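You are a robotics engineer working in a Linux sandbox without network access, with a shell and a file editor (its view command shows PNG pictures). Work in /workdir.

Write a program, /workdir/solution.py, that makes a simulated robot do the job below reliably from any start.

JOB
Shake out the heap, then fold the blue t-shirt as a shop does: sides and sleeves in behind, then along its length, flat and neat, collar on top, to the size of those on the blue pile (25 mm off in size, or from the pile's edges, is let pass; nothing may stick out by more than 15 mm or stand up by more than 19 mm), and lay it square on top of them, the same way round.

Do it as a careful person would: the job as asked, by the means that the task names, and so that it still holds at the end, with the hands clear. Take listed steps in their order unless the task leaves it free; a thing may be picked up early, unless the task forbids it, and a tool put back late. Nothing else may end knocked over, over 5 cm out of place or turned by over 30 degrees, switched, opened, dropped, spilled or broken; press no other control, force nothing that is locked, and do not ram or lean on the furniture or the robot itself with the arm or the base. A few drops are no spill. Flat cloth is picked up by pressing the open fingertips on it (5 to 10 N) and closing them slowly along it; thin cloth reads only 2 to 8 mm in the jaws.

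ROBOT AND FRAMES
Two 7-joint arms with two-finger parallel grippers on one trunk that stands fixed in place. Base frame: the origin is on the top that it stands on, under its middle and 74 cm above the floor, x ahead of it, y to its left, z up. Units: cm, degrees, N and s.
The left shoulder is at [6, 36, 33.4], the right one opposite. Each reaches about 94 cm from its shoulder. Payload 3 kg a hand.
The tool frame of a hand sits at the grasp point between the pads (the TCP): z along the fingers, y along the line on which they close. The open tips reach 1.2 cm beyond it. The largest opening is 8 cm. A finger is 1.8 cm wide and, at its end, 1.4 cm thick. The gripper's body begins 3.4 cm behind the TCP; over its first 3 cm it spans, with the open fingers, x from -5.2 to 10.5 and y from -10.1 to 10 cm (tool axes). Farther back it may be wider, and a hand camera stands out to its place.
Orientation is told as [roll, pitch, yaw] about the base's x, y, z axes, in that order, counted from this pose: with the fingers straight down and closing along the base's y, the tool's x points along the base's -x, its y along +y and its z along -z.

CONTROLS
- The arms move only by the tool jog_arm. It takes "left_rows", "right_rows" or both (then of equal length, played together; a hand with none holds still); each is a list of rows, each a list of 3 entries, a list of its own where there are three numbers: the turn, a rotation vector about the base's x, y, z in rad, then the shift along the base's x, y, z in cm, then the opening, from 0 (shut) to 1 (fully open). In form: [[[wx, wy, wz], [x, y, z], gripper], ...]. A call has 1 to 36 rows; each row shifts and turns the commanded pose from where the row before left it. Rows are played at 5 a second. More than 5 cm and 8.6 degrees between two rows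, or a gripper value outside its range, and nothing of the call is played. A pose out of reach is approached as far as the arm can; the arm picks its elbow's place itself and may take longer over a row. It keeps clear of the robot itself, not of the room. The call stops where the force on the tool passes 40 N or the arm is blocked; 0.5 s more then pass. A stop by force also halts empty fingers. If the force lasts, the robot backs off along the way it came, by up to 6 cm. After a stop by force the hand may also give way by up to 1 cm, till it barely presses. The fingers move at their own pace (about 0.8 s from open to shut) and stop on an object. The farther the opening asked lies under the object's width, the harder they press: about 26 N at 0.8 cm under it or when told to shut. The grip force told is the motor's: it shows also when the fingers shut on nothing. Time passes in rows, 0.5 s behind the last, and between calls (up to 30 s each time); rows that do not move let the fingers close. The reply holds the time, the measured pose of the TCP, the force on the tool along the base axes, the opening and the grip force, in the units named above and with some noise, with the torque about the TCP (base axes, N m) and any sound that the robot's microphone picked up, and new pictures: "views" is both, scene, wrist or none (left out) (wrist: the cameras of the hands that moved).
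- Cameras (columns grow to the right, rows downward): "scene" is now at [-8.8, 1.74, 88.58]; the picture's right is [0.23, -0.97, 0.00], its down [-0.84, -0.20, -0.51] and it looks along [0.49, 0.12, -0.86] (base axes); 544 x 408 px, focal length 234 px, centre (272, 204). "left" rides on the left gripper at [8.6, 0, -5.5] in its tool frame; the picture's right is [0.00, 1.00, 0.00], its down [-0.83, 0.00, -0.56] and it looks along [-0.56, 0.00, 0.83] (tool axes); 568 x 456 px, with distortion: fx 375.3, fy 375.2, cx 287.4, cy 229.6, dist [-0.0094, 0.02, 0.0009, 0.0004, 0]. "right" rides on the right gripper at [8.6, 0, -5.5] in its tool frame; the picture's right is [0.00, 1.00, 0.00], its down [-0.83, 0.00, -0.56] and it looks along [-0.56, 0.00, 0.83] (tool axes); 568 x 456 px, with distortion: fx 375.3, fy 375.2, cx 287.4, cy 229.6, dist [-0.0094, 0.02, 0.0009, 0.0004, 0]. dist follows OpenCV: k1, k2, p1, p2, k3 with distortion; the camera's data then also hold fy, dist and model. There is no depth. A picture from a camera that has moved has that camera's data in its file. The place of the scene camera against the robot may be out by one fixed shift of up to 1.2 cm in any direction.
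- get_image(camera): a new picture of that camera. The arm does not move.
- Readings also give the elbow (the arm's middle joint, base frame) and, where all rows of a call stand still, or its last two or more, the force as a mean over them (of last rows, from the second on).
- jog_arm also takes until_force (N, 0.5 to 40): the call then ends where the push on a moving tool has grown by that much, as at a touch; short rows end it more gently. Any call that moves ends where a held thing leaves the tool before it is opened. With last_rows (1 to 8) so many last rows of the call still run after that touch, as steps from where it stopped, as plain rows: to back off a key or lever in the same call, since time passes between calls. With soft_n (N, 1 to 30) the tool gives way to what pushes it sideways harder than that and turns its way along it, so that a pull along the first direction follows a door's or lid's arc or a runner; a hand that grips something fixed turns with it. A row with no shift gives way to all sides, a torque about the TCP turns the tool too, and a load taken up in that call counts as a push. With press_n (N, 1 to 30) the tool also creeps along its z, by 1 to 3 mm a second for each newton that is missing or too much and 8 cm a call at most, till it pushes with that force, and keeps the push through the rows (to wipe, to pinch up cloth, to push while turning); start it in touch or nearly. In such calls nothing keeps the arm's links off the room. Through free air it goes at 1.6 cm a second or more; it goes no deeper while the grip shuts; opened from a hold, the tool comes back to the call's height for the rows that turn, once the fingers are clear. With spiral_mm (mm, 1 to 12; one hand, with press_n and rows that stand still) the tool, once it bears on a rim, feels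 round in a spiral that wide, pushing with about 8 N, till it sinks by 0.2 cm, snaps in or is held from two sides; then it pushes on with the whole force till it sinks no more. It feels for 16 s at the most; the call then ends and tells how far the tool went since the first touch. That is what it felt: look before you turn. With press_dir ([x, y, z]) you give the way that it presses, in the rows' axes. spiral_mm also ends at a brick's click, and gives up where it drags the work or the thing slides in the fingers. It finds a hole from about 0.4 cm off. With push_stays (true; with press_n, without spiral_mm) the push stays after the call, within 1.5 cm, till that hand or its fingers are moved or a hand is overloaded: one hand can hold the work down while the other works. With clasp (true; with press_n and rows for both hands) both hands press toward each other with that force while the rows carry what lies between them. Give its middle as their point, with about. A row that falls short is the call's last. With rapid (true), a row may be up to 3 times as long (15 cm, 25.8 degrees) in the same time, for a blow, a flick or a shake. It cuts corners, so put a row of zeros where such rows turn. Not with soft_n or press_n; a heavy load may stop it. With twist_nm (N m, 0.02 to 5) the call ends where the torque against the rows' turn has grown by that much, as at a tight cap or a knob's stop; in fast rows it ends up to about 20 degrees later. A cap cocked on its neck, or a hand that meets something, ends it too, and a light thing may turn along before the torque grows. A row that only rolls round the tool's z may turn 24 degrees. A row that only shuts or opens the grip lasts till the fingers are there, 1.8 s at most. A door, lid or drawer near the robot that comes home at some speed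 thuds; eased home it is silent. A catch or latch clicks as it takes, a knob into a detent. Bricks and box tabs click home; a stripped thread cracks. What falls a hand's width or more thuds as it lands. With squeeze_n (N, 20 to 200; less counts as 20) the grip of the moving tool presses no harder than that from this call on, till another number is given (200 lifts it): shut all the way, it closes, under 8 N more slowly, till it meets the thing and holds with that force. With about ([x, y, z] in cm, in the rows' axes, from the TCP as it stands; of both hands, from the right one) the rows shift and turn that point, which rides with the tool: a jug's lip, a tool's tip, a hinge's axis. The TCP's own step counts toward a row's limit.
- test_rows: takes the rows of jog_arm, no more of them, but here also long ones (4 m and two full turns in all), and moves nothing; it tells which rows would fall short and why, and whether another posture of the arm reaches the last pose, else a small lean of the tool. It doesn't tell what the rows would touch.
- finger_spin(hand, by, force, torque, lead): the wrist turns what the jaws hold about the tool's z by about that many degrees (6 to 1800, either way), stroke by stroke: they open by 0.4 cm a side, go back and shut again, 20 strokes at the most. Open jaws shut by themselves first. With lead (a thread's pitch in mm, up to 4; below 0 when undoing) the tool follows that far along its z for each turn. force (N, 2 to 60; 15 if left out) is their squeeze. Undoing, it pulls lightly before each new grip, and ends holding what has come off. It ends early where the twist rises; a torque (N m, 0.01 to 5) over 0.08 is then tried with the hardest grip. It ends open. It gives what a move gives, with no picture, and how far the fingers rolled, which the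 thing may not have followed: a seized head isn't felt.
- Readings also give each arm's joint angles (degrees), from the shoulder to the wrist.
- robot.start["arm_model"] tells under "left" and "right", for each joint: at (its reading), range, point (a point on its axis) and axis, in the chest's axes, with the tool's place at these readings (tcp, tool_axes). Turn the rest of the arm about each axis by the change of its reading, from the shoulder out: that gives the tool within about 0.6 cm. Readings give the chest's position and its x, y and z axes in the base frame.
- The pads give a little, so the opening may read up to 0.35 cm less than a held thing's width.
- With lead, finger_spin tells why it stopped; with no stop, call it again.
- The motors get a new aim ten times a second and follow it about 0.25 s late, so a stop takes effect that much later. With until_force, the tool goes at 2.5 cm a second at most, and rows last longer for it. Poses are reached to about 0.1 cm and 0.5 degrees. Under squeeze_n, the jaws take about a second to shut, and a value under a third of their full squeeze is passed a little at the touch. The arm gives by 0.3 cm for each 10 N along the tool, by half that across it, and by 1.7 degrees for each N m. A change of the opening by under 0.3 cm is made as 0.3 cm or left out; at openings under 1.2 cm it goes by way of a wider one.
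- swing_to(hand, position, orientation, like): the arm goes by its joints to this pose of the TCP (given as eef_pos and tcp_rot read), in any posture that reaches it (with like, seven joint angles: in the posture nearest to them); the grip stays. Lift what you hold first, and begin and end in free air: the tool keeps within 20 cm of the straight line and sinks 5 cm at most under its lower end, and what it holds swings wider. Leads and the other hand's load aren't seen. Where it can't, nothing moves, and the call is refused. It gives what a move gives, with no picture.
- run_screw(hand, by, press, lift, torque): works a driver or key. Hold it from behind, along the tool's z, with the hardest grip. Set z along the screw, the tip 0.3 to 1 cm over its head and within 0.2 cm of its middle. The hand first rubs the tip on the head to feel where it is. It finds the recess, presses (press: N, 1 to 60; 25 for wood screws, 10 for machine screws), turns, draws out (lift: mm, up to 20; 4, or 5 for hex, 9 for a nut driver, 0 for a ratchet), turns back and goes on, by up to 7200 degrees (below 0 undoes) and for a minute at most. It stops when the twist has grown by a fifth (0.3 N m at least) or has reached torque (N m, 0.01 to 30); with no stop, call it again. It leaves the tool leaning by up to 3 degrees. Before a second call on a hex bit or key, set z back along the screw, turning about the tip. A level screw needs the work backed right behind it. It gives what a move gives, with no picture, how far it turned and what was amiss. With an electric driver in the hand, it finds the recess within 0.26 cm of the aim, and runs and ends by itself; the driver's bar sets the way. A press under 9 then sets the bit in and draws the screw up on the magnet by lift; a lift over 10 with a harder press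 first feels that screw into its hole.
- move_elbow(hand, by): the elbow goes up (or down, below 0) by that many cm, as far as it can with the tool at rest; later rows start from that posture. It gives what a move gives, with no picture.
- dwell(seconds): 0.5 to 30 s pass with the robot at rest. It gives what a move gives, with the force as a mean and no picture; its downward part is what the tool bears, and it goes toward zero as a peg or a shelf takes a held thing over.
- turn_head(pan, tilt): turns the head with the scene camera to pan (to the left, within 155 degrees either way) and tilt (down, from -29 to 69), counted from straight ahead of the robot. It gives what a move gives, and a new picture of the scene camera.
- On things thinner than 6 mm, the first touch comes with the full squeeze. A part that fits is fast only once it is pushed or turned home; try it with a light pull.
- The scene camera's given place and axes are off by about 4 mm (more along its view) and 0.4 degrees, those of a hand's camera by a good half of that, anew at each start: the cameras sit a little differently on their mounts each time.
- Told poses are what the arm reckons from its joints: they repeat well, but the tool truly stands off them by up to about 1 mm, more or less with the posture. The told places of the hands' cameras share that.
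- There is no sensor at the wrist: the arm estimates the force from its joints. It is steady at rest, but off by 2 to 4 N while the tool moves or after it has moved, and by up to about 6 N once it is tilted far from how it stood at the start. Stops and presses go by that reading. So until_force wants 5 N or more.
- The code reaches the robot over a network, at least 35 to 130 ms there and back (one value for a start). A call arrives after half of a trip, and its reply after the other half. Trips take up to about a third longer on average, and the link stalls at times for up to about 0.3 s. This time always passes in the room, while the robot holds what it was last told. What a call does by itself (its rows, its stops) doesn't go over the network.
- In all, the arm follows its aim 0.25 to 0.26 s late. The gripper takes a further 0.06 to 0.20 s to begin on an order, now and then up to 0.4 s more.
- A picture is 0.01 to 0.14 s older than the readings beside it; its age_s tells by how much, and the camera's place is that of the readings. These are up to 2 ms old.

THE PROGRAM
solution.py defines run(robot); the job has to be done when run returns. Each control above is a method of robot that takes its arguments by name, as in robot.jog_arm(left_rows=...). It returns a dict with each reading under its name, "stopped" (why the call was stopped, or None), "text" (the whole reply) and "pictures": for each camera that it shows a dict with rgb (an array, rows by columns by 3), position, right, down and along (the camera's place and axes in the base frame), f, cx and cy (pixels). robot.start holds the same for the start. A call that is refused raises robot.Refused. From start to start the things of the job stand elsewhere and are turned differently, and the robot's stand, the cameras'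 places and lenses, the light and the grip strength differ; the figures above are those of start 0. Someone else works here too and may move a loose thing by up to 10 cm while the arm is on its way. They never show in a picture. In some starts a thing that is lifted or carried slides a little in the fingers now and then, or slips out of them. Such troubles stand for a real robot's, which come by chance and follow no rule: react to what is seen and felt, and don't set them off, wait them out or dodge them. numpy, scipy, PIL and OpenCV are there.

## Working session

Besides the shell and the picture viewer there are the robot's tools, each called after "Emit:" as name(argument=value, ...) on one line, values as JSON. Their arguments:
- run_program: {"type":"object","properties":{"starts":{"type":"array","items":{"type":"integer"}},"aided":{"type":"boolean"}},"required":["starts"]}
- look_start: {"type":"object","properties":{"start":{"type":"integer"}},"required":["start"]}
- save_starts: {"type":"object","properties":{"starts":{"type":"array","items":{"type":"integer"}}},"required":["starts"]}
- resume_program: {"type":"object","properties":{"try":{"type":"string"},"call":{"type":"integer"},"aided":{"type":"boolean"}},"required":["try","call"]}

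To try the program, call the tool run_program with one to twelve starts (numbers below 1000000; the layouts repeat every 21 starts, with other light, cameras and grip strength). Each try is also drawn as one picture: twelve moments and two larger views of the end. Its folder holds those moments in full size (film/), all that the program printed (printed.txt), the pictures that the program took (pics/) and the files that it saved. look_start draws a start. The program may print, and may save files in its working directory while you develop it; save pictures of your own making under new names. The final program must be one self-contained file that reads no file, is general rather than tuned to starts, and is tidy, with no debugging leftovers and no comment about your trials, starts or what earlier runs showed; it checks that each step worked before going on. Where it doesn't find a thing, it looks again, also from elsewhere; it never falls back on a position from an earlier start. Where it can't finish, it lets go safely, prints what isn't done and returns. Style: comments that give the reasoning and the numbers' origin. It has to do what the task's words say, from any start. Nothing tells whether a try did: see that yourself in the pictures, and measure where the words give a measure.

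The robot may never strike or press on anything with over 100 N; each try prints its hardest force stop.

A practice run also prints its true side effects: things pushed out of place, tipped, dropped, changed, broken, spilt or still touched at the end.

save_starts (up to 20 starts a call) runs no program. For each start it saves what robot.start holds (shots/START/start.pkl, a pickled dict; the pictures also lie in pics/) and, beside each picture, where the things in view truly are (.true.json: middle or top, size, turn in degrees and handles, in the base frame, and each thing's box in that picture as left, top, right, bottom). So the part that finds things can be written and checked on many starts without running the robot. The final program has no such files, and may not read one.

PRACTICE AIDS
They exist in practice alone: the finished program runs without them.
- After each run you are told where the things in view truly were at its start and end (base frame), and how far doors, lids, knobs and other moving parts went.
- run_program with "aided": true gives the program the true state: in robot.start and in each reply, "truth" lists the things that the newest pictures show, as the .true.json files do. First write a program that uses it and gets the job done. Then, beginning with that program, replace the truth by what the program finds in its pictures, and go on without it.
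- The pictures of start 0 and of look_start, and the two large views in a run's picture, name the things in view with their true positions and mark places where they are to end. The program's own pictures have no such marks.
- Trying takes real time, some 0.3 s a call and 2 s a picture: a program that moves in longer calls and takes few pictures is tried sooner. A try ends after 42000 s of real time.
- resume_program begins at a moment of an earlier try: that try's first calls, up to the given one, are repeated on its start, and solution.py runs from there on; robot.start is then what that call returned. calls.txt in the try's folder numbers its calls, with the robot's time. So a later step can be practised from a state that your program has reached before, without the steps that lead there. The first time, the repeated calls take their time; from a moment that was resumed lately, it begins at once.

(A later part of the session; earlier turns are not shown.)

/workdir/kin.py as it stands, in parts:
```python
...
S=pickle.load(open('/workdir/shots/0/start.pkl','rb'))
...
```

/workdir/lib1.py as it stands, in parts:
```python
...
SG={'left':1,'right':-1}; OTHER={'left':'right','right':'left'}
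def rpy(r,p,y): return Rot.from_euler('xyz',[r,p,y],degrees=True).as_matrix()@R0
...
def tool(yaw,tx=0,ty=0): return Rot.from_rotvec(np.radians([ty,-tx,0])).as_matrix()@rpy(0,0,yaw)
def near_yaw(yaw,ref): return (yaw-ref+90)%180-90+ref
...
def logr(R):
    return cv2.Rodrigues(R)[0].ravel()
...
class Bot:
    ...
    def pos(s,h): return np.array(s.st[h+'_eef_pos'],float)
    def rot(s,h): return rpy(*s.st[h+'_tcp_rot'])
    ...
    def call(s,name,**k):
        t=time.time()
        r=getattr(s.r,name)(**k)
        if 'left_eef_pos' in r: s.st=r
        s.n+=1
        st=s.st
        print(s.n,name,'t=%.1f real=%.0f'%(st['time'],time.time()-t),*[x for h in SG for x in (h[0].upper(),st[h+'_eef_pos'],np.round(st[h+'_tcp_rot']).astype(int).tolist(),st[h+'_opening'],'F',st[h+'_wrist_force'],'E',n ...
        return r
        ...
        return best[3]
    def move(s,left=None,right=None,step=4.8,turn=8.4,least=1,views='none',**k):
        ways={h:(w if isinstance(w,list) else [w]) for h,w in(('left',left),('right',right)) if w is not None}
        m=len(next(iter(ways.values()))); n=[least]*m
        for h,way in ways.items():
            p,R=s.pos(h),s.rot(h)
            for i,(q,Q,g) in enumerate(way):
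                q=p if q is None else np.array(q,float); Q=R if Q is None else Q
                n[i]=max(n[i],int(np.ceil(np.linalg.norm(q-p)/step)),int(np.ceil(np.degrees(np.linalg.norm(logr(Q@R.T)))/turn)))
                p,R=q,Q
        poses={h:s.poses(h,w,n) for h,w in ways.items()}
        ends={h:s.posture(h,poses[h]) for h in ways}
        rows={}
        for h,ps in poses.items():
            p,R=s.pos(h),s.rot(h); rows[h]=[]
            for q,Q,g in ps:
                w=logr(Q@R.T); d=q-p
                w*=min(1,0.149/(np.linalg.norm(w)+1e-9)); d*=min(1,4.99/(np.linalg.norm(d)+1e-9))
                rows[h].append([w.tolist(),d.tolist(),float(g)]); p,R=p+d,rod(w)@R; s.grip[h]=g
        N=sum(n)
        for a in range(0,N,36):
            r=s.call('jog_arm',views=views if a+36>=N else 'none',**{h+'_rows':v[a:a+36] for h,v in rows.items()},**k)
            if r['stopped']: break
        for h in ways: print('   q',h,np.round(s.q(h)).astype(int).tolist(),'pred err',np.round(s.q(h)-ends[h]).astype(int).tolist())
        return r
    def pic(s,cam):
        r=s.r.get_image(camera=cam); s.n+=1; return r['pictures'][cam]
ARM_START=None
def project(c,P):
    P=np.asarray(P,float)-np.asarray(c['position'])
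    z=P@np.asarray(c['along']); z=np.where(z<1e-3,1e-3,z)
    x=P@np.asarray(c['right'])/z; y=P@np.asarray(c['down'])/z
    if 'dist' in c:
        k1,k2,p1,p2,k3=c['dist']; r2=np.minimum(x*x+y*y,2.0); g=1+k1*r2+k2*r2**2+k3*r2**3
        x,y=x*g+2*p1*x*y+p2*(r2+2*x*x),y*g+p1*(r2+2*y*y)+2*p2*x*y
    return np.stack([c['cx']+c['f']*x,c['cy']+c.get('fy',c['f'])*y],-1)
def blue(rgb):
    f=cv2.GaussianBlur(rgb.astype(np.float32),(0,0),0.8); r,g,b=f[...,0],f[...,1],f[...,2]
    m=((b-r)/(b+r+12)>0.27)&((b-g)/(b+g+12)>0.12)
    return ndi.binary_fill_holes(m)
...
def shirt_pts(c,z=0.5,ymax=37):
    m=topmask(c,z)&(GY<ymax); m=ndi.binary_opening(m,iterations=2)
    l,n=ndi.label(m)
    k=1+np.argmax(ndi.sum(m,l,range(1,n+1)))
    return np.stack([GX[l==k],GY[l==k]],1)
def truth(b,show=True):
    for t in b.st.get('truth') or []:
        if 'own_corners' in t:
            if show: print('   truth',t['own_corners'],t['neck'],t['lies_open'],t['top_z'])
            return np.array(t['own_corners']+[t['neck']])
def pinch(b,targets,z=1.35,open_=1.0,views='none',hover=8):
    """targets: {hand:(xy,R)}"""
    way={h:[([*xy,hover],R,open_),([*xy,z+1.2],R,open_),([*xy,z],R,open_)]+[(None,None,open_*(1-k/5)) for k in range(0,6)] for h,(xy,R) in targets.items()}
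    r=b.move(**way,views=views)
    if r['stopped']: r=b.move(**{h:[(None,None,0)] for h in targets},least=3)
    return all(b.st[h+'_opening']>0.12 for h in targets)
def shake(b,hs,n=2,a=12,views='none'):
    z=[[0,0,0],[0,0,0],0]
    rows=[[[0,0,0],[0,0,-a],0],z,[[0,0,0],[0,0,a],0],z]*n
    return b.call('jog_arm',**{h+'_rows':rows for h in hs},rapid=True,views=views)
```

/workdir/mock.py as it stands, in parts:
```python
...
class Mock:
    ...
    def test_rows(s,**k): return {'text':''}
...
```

View /workdir/pics/a.png

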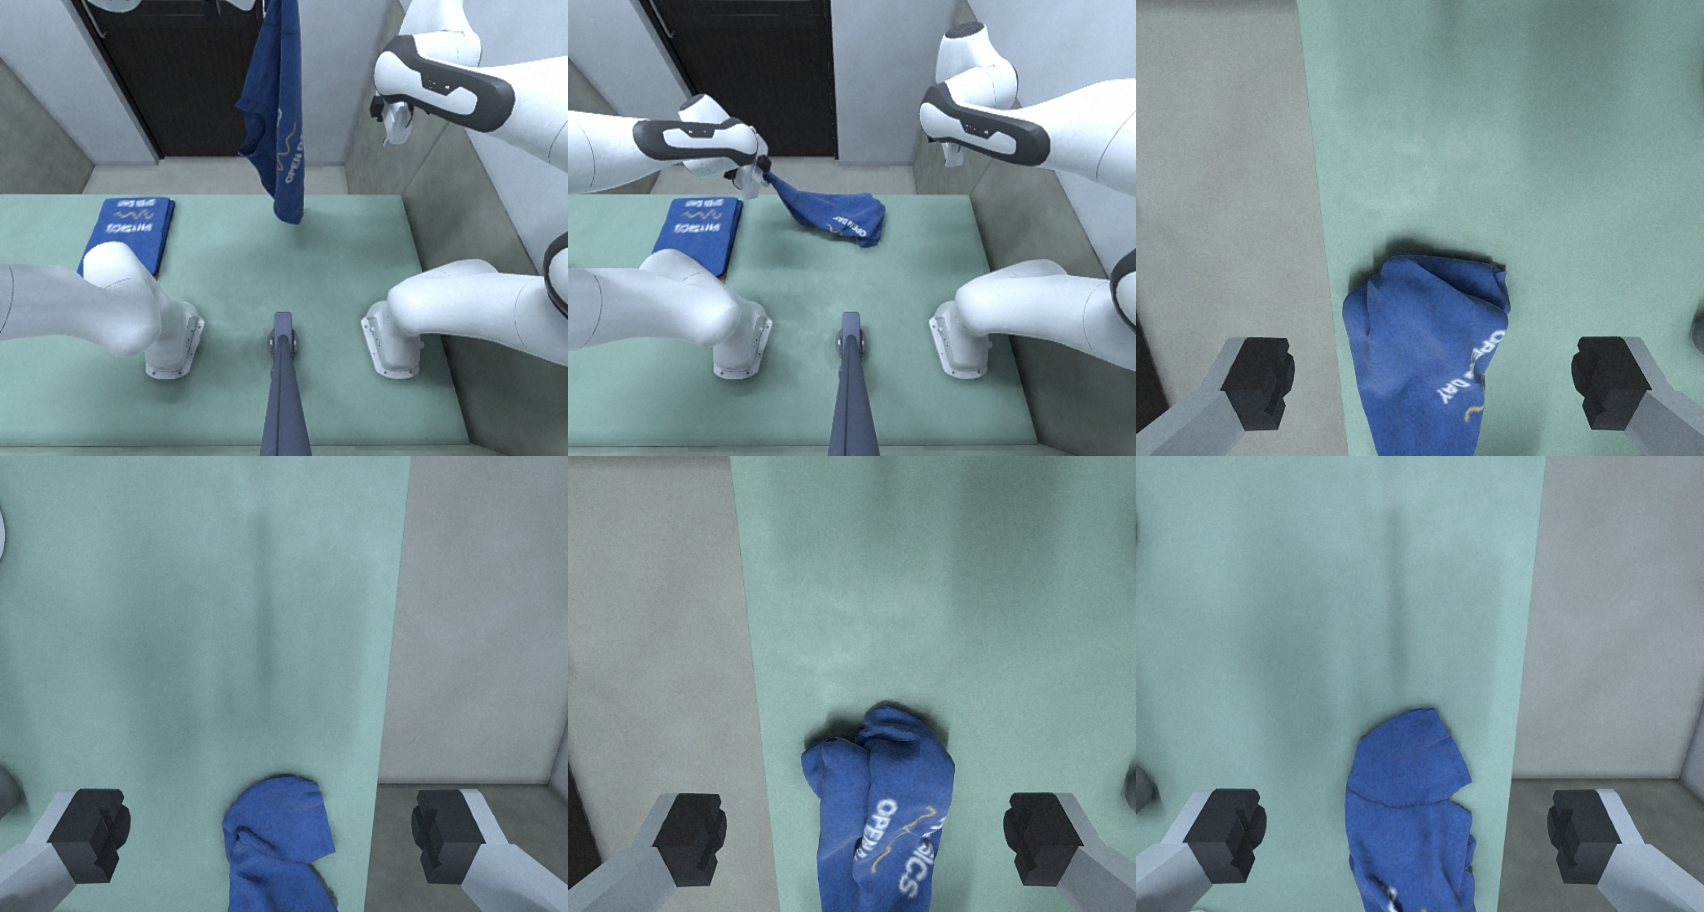

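```bash
cd /workdir; python3 - <<'E'
s=open('lib1.py').read()
s=s.replace("ARM_START=None\n","""ARM_START=None
LOG=open('log.txt','w')
def log(*a): print(*a,file=LOG,flush=True)
def say(*a): print(*a); log(*a)
""")
s=s.replace("print(s.n,name","log(s.n,name").replace("print('   ","log('   ")
s=s.replace("[(None,None,open_*(1-k/5)) for k in range(0,6)]","[([*xy,z-0.02*k],None,open_*max(0,1-k/5)) for k in range(1,7)]")
s=s.replace("def move(s,left=None,right=None,step=4.8,turn=8.4,least=1,views='none',**k):\n","def move(s,left=None,right=None,step=4.8,turn=8.4,least=1,views='none',**k):\n        big=3 if k.get('rapid') else 1\n")
s=s.replace("0.149/(","0.149*big/(").replace("4.99/(","4.99*big/(")
s+='''
def ray(c,uv):
    d=np.asarray(c['along'])+np.asarray(c['right'])*(uv[0]-c['cx'])/c['f']+np.asarray(c['down'])*(uv[1]-c['cy'])/c['f']
    return np.asarray(c['position']),d
def hang_length(b,h):
    c=b.st['pictures']['scene']; p=b.pos(h); m=blue(c['rgb']); l,n=ndi.label(ndi.binary_opening(m))
    zs=np.arange(p[2]-8,p[2]-40,-1.0); uv=project(c,np.stack([zs*0+p[0],zs*0+p[1],zs],1)).round().astype(int)
    ids=[l[v,u] for u,v in uv if 0<=v<l.shape[0] and 0<=u<l.shape[1] and l[v,u]]
    if not ids: return None
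    v,u=np.nonzero(l==np.bincount(ids).argmax()); k=np.argmax(v); o,d=ray(c,(u[k],v[k]))
    return p[2]-(o+d*(p[0]-o[0])/d[0])[2]
'''
open('lib1.py','w').write(s)
E
cat > exp4.py <<'E'
FAST=dict(rapid=True,step=9,turn=16)
def reachmap(b):
    b.move(left=([40,15,30],tool(0),1),right=([60,-30,45],tool(0),1))
    out={}
    for yaw in (0,-90,90,-180):
      for lean in (0,20,40):
        if lean==40 and yaw in(90,-90): continue
        log('yaw',yaw,'lean',lean)
        for x in (26,22,18,14,10):
            line=''
            for y in (44,38,32,26,20,14,8,0,-8,-14,-20,-26,-32):
                d=np.array([6-x,36-y],float); d/=np.linalg.norm(d)
                if y<10 and lean: line+=' '; continue
                R=tool(yaw*0.999,lean*d[0],lean*d[1])
                w=logr(R@b.rot('left').T).tolist(); p=np.array([x,y,2.0])
                t=b.r.test_rows(left_rows=[[w,(p+[0,0,8]-b.pos('left')).tolist(),1],[[0,0,0],[0,0,-8],1]])['text']
                line+='O' if 'every row' in t else ('.' if 'no clear posture' in t else '+')
            log('  x=%2d'%x,line)
def run(robot):
    b=Bot(robot)
    var=int(round(b.pos('left')[0]*100))
    if var==6187: return reachmap(b)
    b.move(left=([48,12,42],rpy(0,34,0),1),right=([47,-33,36],tool(90),1))
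    b.call('turn_head',pan=0,tilt=55)
    P=shirt_pts(b.pic('left'),1.0,ymax=30); c=P.mean(0)
    ok=P[:,0]<52
    tip=P[ok][np.argmax(np.linalg.norm(P[ok]-c,axis=1))]; d=(tip-c)/np.linalg.norm(tip-c)
    yaw=near_yaw(np.degrees(np.arctan2(d[1],d[0])),-45)
    say('first',tip,yaw)
    b.move(left=([*(tip-2.5*d),22],tool(yaw),1))
    if not pinch(b,{'left':(tip-2.5*d,tool(yaw))},z=1.5): return say('missed')
    h='left'
    for k in range(4):
        s=SG[h]; o=OTHER[h]
        p=b.pos(h)
        way={h:[([p[0],p[1]*0.7,35],None,0),([42,-s*11,77],tool(-s*90,15,-s*65),0)]}
        if k: way[o]=[(None,None,1),([47,-s*33,36],tool(s*90),1)]
        b.move(**way,**FAST)
        shake(b,[h],views='scene'); T=truth(b)
        L=hang_length(b,h); say('hang',L,77-T[:,2].min())
        L=min(L or 60,76)
        b.move(**{h:[([42,-s*11,L+2],tool(-s*90,10,-s*55),0),([44,s*36,max(L-30,12)],tool(-s*90,0,-s*10),0)],o:[(None,None,1),([44,-s*20,30],tool(s*90,0,-s*10),1)]},views='both'); truth(b)
        P=shirt_pts(b.st['pictures'][o],ymax=33)
        P=P[P[:,0]<56]
        tip=P[np.argmax(-s*P[:,1])]
        near=P[np.linalg.norm(P-tip,axis=1)<7]; d=tip-near.mean(0); d/=np.linalg.norm(d)
        yaw=near_yaw(np.degrees(np.arctan2(-d[1],-d[0])),s*90)
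        dist=np.linalg.norm(np.r_[tip,0]-b.pos(h))
        say('tail',tip,yaw,'dist',dist)
        if not pinch(b,{o:(tip-2.5*d,tool(yaw))},views='both'): return say('missed')
        T=truth(b)
        held={x:int(np.argmin(np.linalg.norm(T[:4]-b.pos(x),axis=1))) for x in SG}; off={x:np.linalg.norm(T[held[x]]-b.pos(x)).round(1) for x in SG}; say('held',held,off)
        if sorted(held.values()) in ([0,2],[1,3]) and max(off.values())<6 or k==3: break
        h=o
    w=dist+3
    up=lambda h,tx=0:tool(-SG[h]*90,tx,-SG[h]*10)
    b.move(**{h:([40,0+SG[h]*w/2,52],up(h),0) for h in SG},views='scene'); truth(b)
    shake(b,SG,n=1,a=8)
    b.move(**{h:([26,-1+SG[h]*w/2,48],up(h,-35),0) for h in SG},views='scene'); truth(b)
    b.move(**{h:[([58,-1+SG[h]*w/2,20],up(h),0),([51,-1+SG[h]*w/2,3],up(h),0)] for h in SG},views='scene'); T=truth(b)
    hem=[h for h in SG if held[h]<2]
    if len(hem)!=1: return say('no hem')
    hem=hem[0]; sl=OTHER[hem]; goal=5-held[sl]
    b.move(**{sl:[(None,None,1),(b.pos(sl)+[0,0,10],None,1),([35,SG[sl]*12,42],tool(-SG[sl]*90,0,SG[sl]*15),1)]},views='both'); T=truth(b)
    g=T[goal][:2]; P=shirt_pts(b.st['pictures'][sl],ymax=33); near=P[np.linalg.norm(P-g,axis=1)<6]
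    d=g-near.mean(0); d/=np.linalg.norm(d); yaw=near_yaw(np.degrees(np.arctan2(d[1],d[0])),-SG[sl]*90)
    say('sleeve',g,yaw,'tip',P[np.argmin(P[:,0])])
    if not pinch(b,{sl:(g-2*d,tool(yaw))},views='scene'): return say('missed')
    truth(b)
    w=42; yc=-SG[hem]*1-2
    lead={hem:0,sl:8}
    b.move(**{h:[([48,yc+SG[h]*w/2,45+lead[h]],up(h),0),([68,yc+SG[h]*w/2,42+lead[h]],up(h,15),0)] for h in SG},views='scene'); truth(b)
    shake(b,SG,n=1,a=10)
    b.move(**{h:([68,yc+SG[h]*31,42+lead[h]],None,0) for h in SG},until_force=5,step=1,views='scene'); T=truth(b)
    w=b.pos('left')[1]-b.pos('right')[1]; say('span',w); w-=2.5+var%3
    if min(b.st[h+'_opening'] for h in SG)<0.12: return say('lost')
    b.move(**{h:([68,yc+SG[h]*w/2,42+lead[h]],None,0) for h in SG})
    shake(b,SG,n=1,a=10,views='scene'); truth(b)
    b.move(**{h:[([63,yc+SG[h]*w/2,14+lead[h]],up(h),0),([50-lead[h]*0.6,yc+SG[h]*w/2,6+lead[h]*0.5],up(h),0),([28-lead[h],yc+SG[h]*w/2,2.5],tool(-SG[h]*90,-10,SG[h]*15),0)] for h in SG},views='scene'); truth(b)
    b.move(**{h:[(None,None,0.6),(b.pos(h)+[0,0,10],None,0.6),([38,SG[h]*22-1,50],tool(-SG[h]*90,0,SG[h]*12),1)] for h in SG},views='both'); T=truth(b)
    say('end',T.tolist())
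E
cat lib1.py exp4.py > solution.py
python3 - <<'E'
import solution as S, numpy as np, time
from mock import Mock
seq=iter([np.array([[44,10],[44,11],[31,18.]]),np.array([[42,-5],[42,-8.],[42,-10]]),np.array([[28,5],[29,6.]])])
S.shirt_pts=lambda *a,**k: next(seq)
S.hang_length=lambda b,h:72
S.truth=lambda b,show=True: np.array([[44,36,42],[25,0,1],[42,-8,1],[28,4,1],[0,0,0.]])
t=time.time();S.run(Mock());print(time.time()-t)
E
grep -E "^[0-9]|posture" log.txt | cut -c1-60 | tail -12
```

```text
       left q [ 18   7   6  96  13 109  25] min x 10 min y 16  
       right q [ 15 -25 -10 140  -5  65 -82] min x 0 min y -39  
first [31. 18.] -29.981639368849358
       left q [ 25 -29  12 165   8  43  -1] min x -2 min y 16  
       left q [ 32  19  -2 163 -22  -2  22] min x 2 min y 21  
       left q [ 49 -14  -1  96  41  42 -59] min x -6 min y 8  
       left q [ 49 -14  -1  96  41  42 -59] min x 5 min y 7  
hang 72 77.0
       left q [ 25 -35 -24 137  -3  76 -84] min x -4 min y 8  
       right q [ 20 -19   6 143  -8  60 -60] min x 0 min y -39  
tail [ 42. -10.] 90.0 dist 62.321745803531535
       right q [ 30  27   6 142 -13  12 -42] min x 5 min y -35  
held {'left': 0, 'right': 2} {'left': np.float64(0.0), 'right': np.float64(0.6)}
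       left q [ 26 -41 -17 128  -1  90 -78] min x -6 min y 38  
       right q [  5 -38  -3 127   8  91 -88] min x -7 min y -38  
       left q [ 26 -41 -17 128  -1  90 -78] min x -7 min y 38  
       right q [  5 -38  -3 127   8  91 -88] min x -8 min y -38  
       left q [ 25 -43 -18 133   8 120 -72] min x -7 min y 38  
       right q [  5 -40  -5 132   8 123 -86] min x -8 min y -38  
       left q [  24   24  -15  141   50   21 -127] min x -6 min y 30  
       right q [   3   23    2  142   35   17 -119] min x -6 min y -38  
       right q [ 21 -28  20 131  -2  85 -52] min x -3 min y -37  
sleeve [28.  4.] 71.56505117707798 tip [28.  5.]
       right q [ 37  30  19 137 -34  16  14] min x -2 min y -36  
       left q [ 38   6 -24 104  10  54 -80] min x 4 min y 23  
       right q [ -4   3  14  95   8  66 -83] min x -3 min y -35  
       left q [ 38   6 -24 104  10  54 -80] min x 16 min y 22  
       right q [ -4   3  14  95   8  66 -83] min x 16 min y -35  
       left q [ 33   2 -28 108  12  55 -90] min x 15 min y 24  
       right q [-10   2   9  96  11  68 -94] min x 15 min y -37  
span 62.0
       left q [ 34   3 -28 107  12  55 -89] min x 15 min y 30  
       right q [ -9   2  10  97  11  67 -92] min x 15 min y -36  
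       left q [ 35   3 -29 107  12  55 -89] min x 15 min y 29  
       right q [ -9   2  10  97  11  67 -92] min x 15 min y -36  
       left q [ 76  14 -41 171   9  15 -64] min x 14 min y 24  
       right q [ 12   4 -10 174 -69  15 -18] min x 14 min y -36 SHORT 7.8 
       left q [ 81 -42 -33 123 -29 103 -37] min x 6 min y 24  
       right q [ 53 -37 -17 126 -19  97 -51] min x -5 min y -52 SHORT 8.7 WALL
end [[44.0, 36.0, 42.0], [25.0, 0.0, 1.0], [42.0, -8.0, 1.0], [28.0, 4.0, 1.0], [0.0, 0.0, 0.0]]
0.49155139923095703
18 jog_arm t=44.1 real=0 L [68.0, 18.0, 42.0] [15, -10, -91]
19 jog_arm t=46.7 real=0 L [68.0, 28.0, 42.0] [15, -10, -91]
20 jog_arm t=47.5 real=0 L [68.0, 26.8, 42.0] [15, -10, -91]
21 jog_arm t=48.9 real=0 L [68.0, 26.8, 42.0] [15, -10, -91]
   posture right room -31.2 -> -30.7 by -32
22 swing_to t=50.4 real=0 L [68.0, 26.8, 42.0] [15, -10, -91
23 jog_arm t=54.4 real=0 L [28.0, 26.7, 2.5] [-10, 15, -91] 
   posture left room -10.5 -> -0.7 by -48
24 move_elbow t=55.4 real=0 L [28.0, 26.7, 2.5] [-10, 15, -9
   posture right room -31.8 -> -31.1 by 16
25 move_elbow t=56.4 real=0 L [28.0, 26.7, 2.5] [-10, 15, -9
26 jog_arm t=59.6 real=0 L [38.0, 21.0, 50.0] [0, 12, -90] 8
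```

```bash
cd /workdir && ls && cat lib1.py && cat exp4.py
```

```text
exp3.py
exp4.py
kin.py
lib0.py
lib1.py
log.txt
mock.py
pics
runs
shots
solution.py
start0
util.py
import numpy as np, cv2, time
from scipy import ndimage as ndi
from scipy.spatial.transform import Rotation as Rot
R0=np.diag([-1.,1.,-1.])
SG={'left':1,'right':-1}; OTHER={'left':'right','right':'left'}
def rpy(r,p,y): return Rot.from_euler('xyz',[r,p,y],degrees=True).as_matrix()@R0
def to_rpy(R): return Rot.from_matrix(R@R0.T).as_euler('xyz',degrees=True)
def tool(yaw,tx=0,ty=0): return Rot.from_rotvec(np.radians([ty,-tx,0])).as_matrix()@rpy(0,0,yaw)
def near_yaw(yaw,ref): return (yaw-ref+90)%180-90+ref
def rod(w):
    return cv2.Rodrigues(np.asarray(w,float))[0]
def logr(R):
    return cv2.Rodrigues(R)[0].ravel()
class Arm:
    def __init__(s,start,h):
        m=start['arm_model'][h]; c=np.array(start['chest position']); s.h=h
        s.at=np.array(m['at']); s.rng=np.array(m['range']); s.pt=np.array(m['point'])+c
        s.ax=np.array(m['axis']); s.ax/=np.linalg.norm(s.ax,axis=1)[:,None]
        s.tcp=np.array(m['tcp'])+c; s.R=np.array(m['tool_axes']).T
    def fk(s,q):
        R=np.eye(3); t=np.zeros(3); P=np.empty((7,3)); A=np.empty((7,3)); d=np.radians(q-s.at)
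        for i in range(7):
            P[i]=R@s.pt[i]+t; A[i]=R@s.ax[i]
            Q=rod(A[i]*d[i]); R=Q@R; t=Q@(t-P[i])+P[i]
        return R@s.tcp+t,R@s.R,P,A
    def step(s,q,p,R,swivel=0.0):
        x,Q,P,A=s.fk(q)
        e=np.r_[(p-x)/100,logr(R@Q.T)*0.3]
        r=(x-P)/100
        J=np.vstack([(A[:,[1,2,0]]*r[:,[2,0,1]]-A[:,[2,0,1]]*r[:,[1,2,0]]).T,A.T*0.3])
        d=J.T@np.linalg.solve(J@J.T+1e-4*np.eye(6),e)
        if swivel:
            n=np.linalg.svd(J)[2][-1]; v=np.cross(A[:3],P[3]-P[:3]).T@n[:3]
            d+=n*np.radians(swivel)*np.sign(v@np.cross(P[4]-P[0],P[3]-P[0]))
        d*=min(1,0.3/(np.abs(d).max()+1e-9))
        return np.clip(q+np.degrees(d),s.rng[:,0],s.rng[:,1]),P,np.linalg.norm(e)*100
    def follow(s,q,poses):
        room=99; worst=0
        for p,R in poses:
            q,_,_=s.step(q,p,R); q,P,e=s.step(q,p,R)
            room=min(room,P[3,0]+11,P[3,1]+40,(np.minimum(q-s.rng[:,0],s.rng[:,1]-q).min()-2)/2); worst=max(worst,e)
        return q,room-max(0,worst-1.0)*3
    def swivelled(s,q,by):
        p,R,_,_=s.fk(q)
        for _ in range(int(abs(by)//8)): q=s.step(q,p,R,8*np.sign(by))[0]
        for _ in range(2): q=s.step(q,p,R)[0]
        return q
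class Bot:
    def __init__(s,robot):
        s.r=robot; s.st=robot.start; s.n=0
        s.arm={h:Arm(ARM_START or s.st,h) for h in SG}
        s.grip={h:(1.0 if s.st[h+'_opening']>2.5 else 0.0) for h in SG}
    def pos(s,h): return np.array(s.st[h+'_eef_pos'],float)
    def rot(s,h): return rpy(*s.st[h+'_tcp_rot'])
    def q(s,h): return np.array(s.st[h+'_joint angles'],float)
    def call(s,name,**k):
        t=time.time()
        r=getattr(s.r,name)(**k)
        if 'left_eef_pos' in r: s.st=r
        s.n+=1
        st=s.st
        log(s.n,name,'t=%.1f real=%.0f'%(st['time'],time.time()-t),*[x for h in SG for x in (h[0].upper(),st[h+'_eef_pos'],np.round(st[h+'_tcp_rot']).astype(int).tolist(),st[h+'_opening'],'F',st[h+'_wrist_force'],'E',np.round(st[h+'_elbow']).astype(int).tolist())],r.get('stopped') or '')
        return r
    def poses(s,h,way,n):
        p,R=s.pos(h),s.rot(h); out=[]; g0=s.grip[h]
        for (q,Q,g),k in zip(way,n):
            q=p if q is None else np.array(q,float); Q=R if Q is None else Q
            if g is not None: g0=g
            w=logr(Q@R.T)
            out+=[(p+(q-p)*i/k,rod(w*i/k)@R,g0) for i in range(1,k+1)]
            p,R=q,Q
        return out
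    def posture(s,h,poses):
        a=s.arm[h]; q=s.q(h); path=[(p,R) for p,R,_ in poses]
        end,room=a.follow(q,path)
        if room>0: return end
        best=(room,0,q,end)
        for by in (16,-16,32,-32,48,-48):
            q2=a.swivelled(q,by); e2,r2=a.follow(q2,[(s.pos(h),s.rot(h))]+path)
            if min(r2,2)>min(best[0],2)+0.5: best=(r2,by,q2,e2)
            if best[0]>=2: break
        log('   posture',h,'room %.1f -> %.1f by %d'%(room,best[0],best[1]))
        if best[1]:
            if s.pos(h)[2]>10:
                try: s.call('swing_to',hand=h,position=s.pos(h).tolist(),orientation=s.st[h+'_tcp_rot'],like=best[2].tolist())
                except s.r.Refused as e: log('   refused',e)
            else:
                dz=a.fk(best[2])[2][3,2]-a.fk(q)[2][3,2]
                try: s.call('move_elbow',hand=h,by=float(dz))
                except s.r.Refused as e: log('   refused',e)
        return best[3]
    def move(s,left=None,right=None,step=4.8,turn=8.4,least=1,views='none',**k):
        big=3 if k.get('rapid') else 1
        ways={h:(w if isinstance(w,list) else [w]) for h,w in(('left',left),('right',right)) if w is not None}
        m=len(next(iter(ways.values()))); n=[least]*m
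        for h,way in ways.items():
            p,R=s.pos(h),s.rot(h)
            for i,(q,Q,g) in enumerate(way):
                q=p if q is None else np.array(q,float); Q=R if Q is None else Q
                n[i]=max(n[i],int(np.ceil(np.linalg.norm(q-p)/step)),int(np.ceil(np.degrees(np.linalg.norm(logr(Q@R.T)))/turn)))
                p,R=q,Q
        poses={h:s.poses(h,w,n) for h,w in ways.items()}
        ends={h:s.posture(h,poses[h]) for h in ways}
        rows={}
        for h,ps in poses.items():
            p,R=s.pos(h),s.rot(h); rows[h]=[]
            for q,Q,g in ps:
                w=logr(Q@R.T); d=q-p
                w*=min(1,0.149*big/(np.linalg.norm(w)+1e-9)); d*=min(1,4.99*big/(np.linalg.norm(d)+1e-9))
                rows[h].append([w.tolist(),d.tolist(),float(g)]); p,R=p+d,rod(w)@R; s.grip[h]=g
        N=sum(n)
        for a in range(0,N,36):
            r=s.call('jog_arm',views=views if a+36>=N else 'none',**{h+'_rows':v[a:a+36] for h,v in rows.items()},**k)
            if r['stopped']: break
        for h in ways: log('   q',h,np.round(s.q(h)).astype(int).tolist(),'pred err',np.round(s.q(h)-ends[h]).astype(int).tolist())
        return r
    def pic(s,cam):
        r=s.r.get_image(camera=cam); s.n+=1; return r['pictures'][cam]
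ARM_START=None
LOG=open('log.txt','w')
def log(*a): print(*a,file=LOG,flush=True)
def say(*a): print(*a); log(*a)
def project(c,P):
    P=np.asarray(P,float)-np.asarray(c['position'])
    z=P@np.asarray(c['along']); z=np.where(z<1e-3,1e-3,z)
    x=P@np.asarray(c['right'])/z; y=P@np.asarray(c['down'])/z
    if 'dist' in c:
        k1,k2,p1,p2,k3=c['dist']; r2=np.minimum(x*x+y*y,2.0); g=1+k1*r2+k2*r2**2+k3*r2**3
        x,y=x*g+2*p1*x*y+p2*(r2+2*x*x),y*g+p1*(r2+2*y*y)+2*p2*x*y
    return np.stack([c['cx']+c['f']*x,c['cy']+c.get('fy',c['f'])*y],-1)
def blue(rgb):
    f=cv2.GaussianBlur(rgb.astype(np.float32),(0,0),0.8); r,g,b=f[...,0],f[...,1],f[...,2]
    m=((b-r)/(b+r+12)>0.27)&((b-g)/(b+g+12)>0.12)
    return ndi.binary_fill_holes(m)
RES=0.25
GX,GY=np.meshgrid(np.arange(70,-10,-RES),np.arange(80,-55,-RES),indexing='ij')
def topmask(c,z=0.5):
    uv=project(c,np.stack([GX,GY,GX*0+z],-1)).astype(np.float32)
    return cv2.remap(blue(c['rgb']).astype(np.uint8),uv[...,0],uv[...,1],cv2.INTER_NEAREST)>0
def shirt_pts(c,z=0.5,ymax=37):
    m=topmask(c,z)&(GY<ymax); m=ndi.binary_opening(m,iterations=2)
    l,n=ndi.label(m)
    k=1+np.argmax(ndi.sum(m,l,range(1,n+1)))
    return np.stack([GX[l==k],GY[l==k]],1)
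def truth(b,show=True):
    for t in b.st.get('truth') or []:
        if 'own_corners' in t:
            if show: log('   truth',t['own_corners'],t['neck'],t['lies_open'],t['top_z'])
            return np.array(t['own_corners']+[t['neck']])
def pinch(b,targets,z=1.35,open_=1.0,views='none',hover=8):
    """targets: {hand:(xy,R)}"""
    way={h:[([*xy,hover],R,open_),([*xy,z+1.2],R,open_),([*xy,z],R,open_)]+[([*xy,z-0.02*k],None,open_*max(0,1-k/5)) for k in range(1,7)] for h,(xy,R) in targets.items()}
    r=b.move(**way,views=views)
    if r['stopped']: r=b.move(**{h:[(None,None,0)] for h in targets},least=3)
    return all(b.st[h+'_opening']>0.12 for h in targets)
def shake(b,hs,n=2,a=12,views='none'):
    z=[[0,0,0],[0,0,0],0]
    rows=[[[0,0,0],[0,0,-a],0],z,[[0,0,0],[0,0,a],0],z]*n
    return b.call('jog_arm',**{h+'_rows':rows for h in hs},rapid=True,views=views)

def ray(c,uv):
    d=np.asarray(c['along'])+np.asarray(c['right'])*(uv[0]-c['cx'])/c['f']+np.asarray(c['down'])*(uv[1]-c['cy'])/c['f']
    return np.asarray(c['position']),d
def hang_length(b,h):
    c=b.st['pictures']['scene']; p=b.pos(h); m=blue(c['rgb']); l,n=ndi.label(ndi.binary_opening(m))
    zs=np.arange(p[2]-8,p[2]-40,-1.0); uv=project(c,np.stack([zs*0+p[0],zs*0+p[1],zs],1)).round().astype(int)
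    ids=[l[v,u] for u,v in uv if 0<=v<l.shape[0] and 0<=u<l.shape[1] and l[v,u]]
    if not ids: return None
    v,u=np.nonzero(l==np.bincount(ids).argmax()); k=np.argmax(v); o,d=ray(c,(u[k],v[k]))
    return p[2]-(o+d*(p[0]-o[0])/d[0])[2]
FAST=dict(rapid=True,step=9,turn=16)
def reachmap(b):
    b.move(left=([40,15,30],tool(0),1),right=([60,-30,45],tool(0),1))
    out={}
    for yaw in (0,-90,90,-180):
      for lean in (0,20,40):
        if lean==40 and yaw in(90,-90): continue
        log('yaw',yaw,'lean',lean)
        for x in (26,22,18,14,10):
            line=''
            for y in (44,38,32,26,20,14,8,0,-8,-14,-20,-26,-32):
                d=np.array([6-x,36-y],float); d/=np.linalg.norm(d)
                if y<10 and lean: line+=' '; continue
                R=tool(yaw*0.999,lean*d[0],lean*d[1])
                w=logr(R@b.rot('left').T).tolist(); p=np.array([x,y,2.0])
                t=b.r.test_rows(left_rows=[[w,(p+[0,0,8]-b.pos('left')).tolist(),1],[[0,0,0],[0,0,-8],1]])['text']
                line+='O' if 'every row' in t else ('.' if 'no clear posture' in t else '+')
            log('  x=%2d'%x,line)
def run(robot):
    b=Bot(robot)
    var=int(round(b.pos('left')[0]*100))
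    if var==6187: return reachmap(b)
    b.move(left=([48,12,42],rpy(0,34,0),1),right=([47,-33,36],tool(90),1))
    b.call('turn_head',pan=0,tilt=55)
    P=shirt_pts(b.pic('left'),1.0,ymax=30); c=P.mean(0)
    ok=P[:,0]<52
    tip=P[ok][np.argmax(np.linalg.norm(P[ok]-c,axis=1))]; d=(tip-c)/np.linalg.norm(tip-c)
    yaw=near_yaw(np.degrees(np.arctan2(d[1],d[0])),-45)
    say('first',tip,yaw)
    b.move(left=([*(tip-2.5*d),22],tool(yaw),1))
    if not pinch(b,{'left':(tip-2.5*d,tool(yaw))},z=1.5): return say('missed')
    h='left'
    for k in range(4):
        s=SG[h]; o=OTHER[h]
        p=b.pos(h)
        way={h:[([p[0],p[1]*0.7,35],None,0),([42,-s*11,77],tool(-s*90,15,-s*65),0)]}
        if k: way[o]=[(None,None,1),([47,-s*33,36],tool(s*90),1)]
        b.move(**way,**FAST)
        shake(b,[h],views='scene'); T=truth(b)
        L=hang_length(b,h); say('hang',L,77-T[:,2].min())
        L=min(L or 60,76)
        b.move(**{h:[([42,-s*11,L+2],tool(-s*90,10,-s*55),0),([44,s*36,max(L-30,12)],tool(-s*90,0,-s*10),0)],o:[(None,None,1),([44,-s*20,30],tool(s*90,0,-s*10),1)]},views='both'); truth(b)
        P=shirt_pts(b.st['pictures'][o],ymax=33)
        P=P[P[:,0]<56]
        tip=P[np.argmax(-s*P[:,1])]
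        near=P[np.linalg.norm(P-tip,axis=1)<7]; d=tip-near.mean(0); d/=np.linalg.norm(d)
        yaw=near_yaw(np.degrees(np.arctan2(-d[1],-d[0])),s*90)
        dist=np.linalg.norm(np.r_[tip,0]-b.pos(h))
        say('tail',tip,yaw,'dist',dist)
        if not pinch(b,{o:(tip-2.5*d,tool(yaw))},views='both'): return say('missed')
        T=truth(b)
        held={x:int(np.argmin(np.linalg.norm(T[:4]-b.pos(x),axis=1))) for x in SG}; off={x:np.linalg.norm(T[held[x]]-b.pos(x)).round(1) for x in SG}; say('held',held,off)
        if sorted(held.values()) in ([0,2],[1,3]) and max(off.values())<6 or k==3: break
        h=o
    w=dist+3
    up=lambda h,tx=0:tool(-SG[h]*90,tx,-SG[h]*10)
    b.move(**{h:([40,0+SG[h]*w/2,52],up(h),0) for h in SG},views='scene'); truth(b)
    shake(b,SG,n=1,a=8)
    b.move(**{h:([26,-1+SG[h]*w/2,48],up(h,-35),0) for h in SG},views='scene'); truth(b)
    b.move(**{h:[([58,-1+SG[h]*w/2,20],up(h),0),([51,-1+SG[h]*w/2,3],up(h),0)] for h in SG},views='scene'); T=truth(b)
    hem=[h for h in SG if held[h]<2]
    if len(hem)!=1: return say('no hem')
    hem=hem[0]; sl=OTHER[hem]; goal=5-held[sl]
    b.move(**{sl:[(None,None,1),(b.pos(sl)+[0,0,10],None,1),([35,SG[sl]*12,42],tool(-SG[sl]*90,0,SG[sl]*15),1)]},views='both'); T=truth(b)
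    g=T[goal][:2]; P=shirt_pts(b.st['pictures'][sl],ymax=33); near=P[np.linalg.norm(P-g,axis=1)<6]
    d=g-near.mean(0); d/=np.linalg.norm(d); yaw=near_yaw(np.degrees(np.arctan2(d[1],d[0])),-SG[sl]*90)
    say('sleeve',g,yaw,'tip',P[np.argmin(P[:,0])])
    if not pinch(b,{sl:(g-2*d,tool(yaw))},views='scene'): return say('missed')
    truth(b)
    w=42; yc=-SG[hem]*1-2
    lead={hem:0,sl:8}
    b.move(**{h:[([48,yc+SG[h]*w/2,45+lead[h]],up(h),0),([68,yc+SG[h]*w/2,42+lead[h]],up(h,15),0)] for h in SG},views='scene'); truth(b)
    shake(b,SG,n=1,a=10)
    b.move(**{h:([68,yc+SG[h]*31,42+lead[h]],None,0) for h in SG},until_force=5,step=1,views='scene'); T=truth(b)
    w=b.pos('left')[1]-b.pos('right')[1]; say('span',w); w-=2.5+var%3
    if min(b.st[h+'_opening'] for h in SG)<0.12: return say('lost')
    b.move(**{h:([68,yc+SG[h]*w/2,42+lead[h]],None,0) for h in SG})
    shake(b,SG,n=1,a=10,views='scene'); truth(b)
    b.move(**{h:[([63,yc+SG[h]*w/2,14+lead[h]],up(h),0),([50-lead[h]*0.6,yc+SG[h]*w/2,6+lead[h]*0.5],up(h),0),([28-lead[h],yc+SG[h]*w/2,2.5],tool(-SG[h]*90,-10,SG[h]*15),0)] for h in SG},views='scene'); truth(b)
    b.move(**{h:[(None,None,0.6),(b.pos(h)+[0,0,10],None,0.6),([38,SG[h]*22-1,50],tool(-SG[h]*90,0,SG[h]*12),1)] for h in SG},views='both'); T=truth(b)
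    say('end',T.tolist())
```

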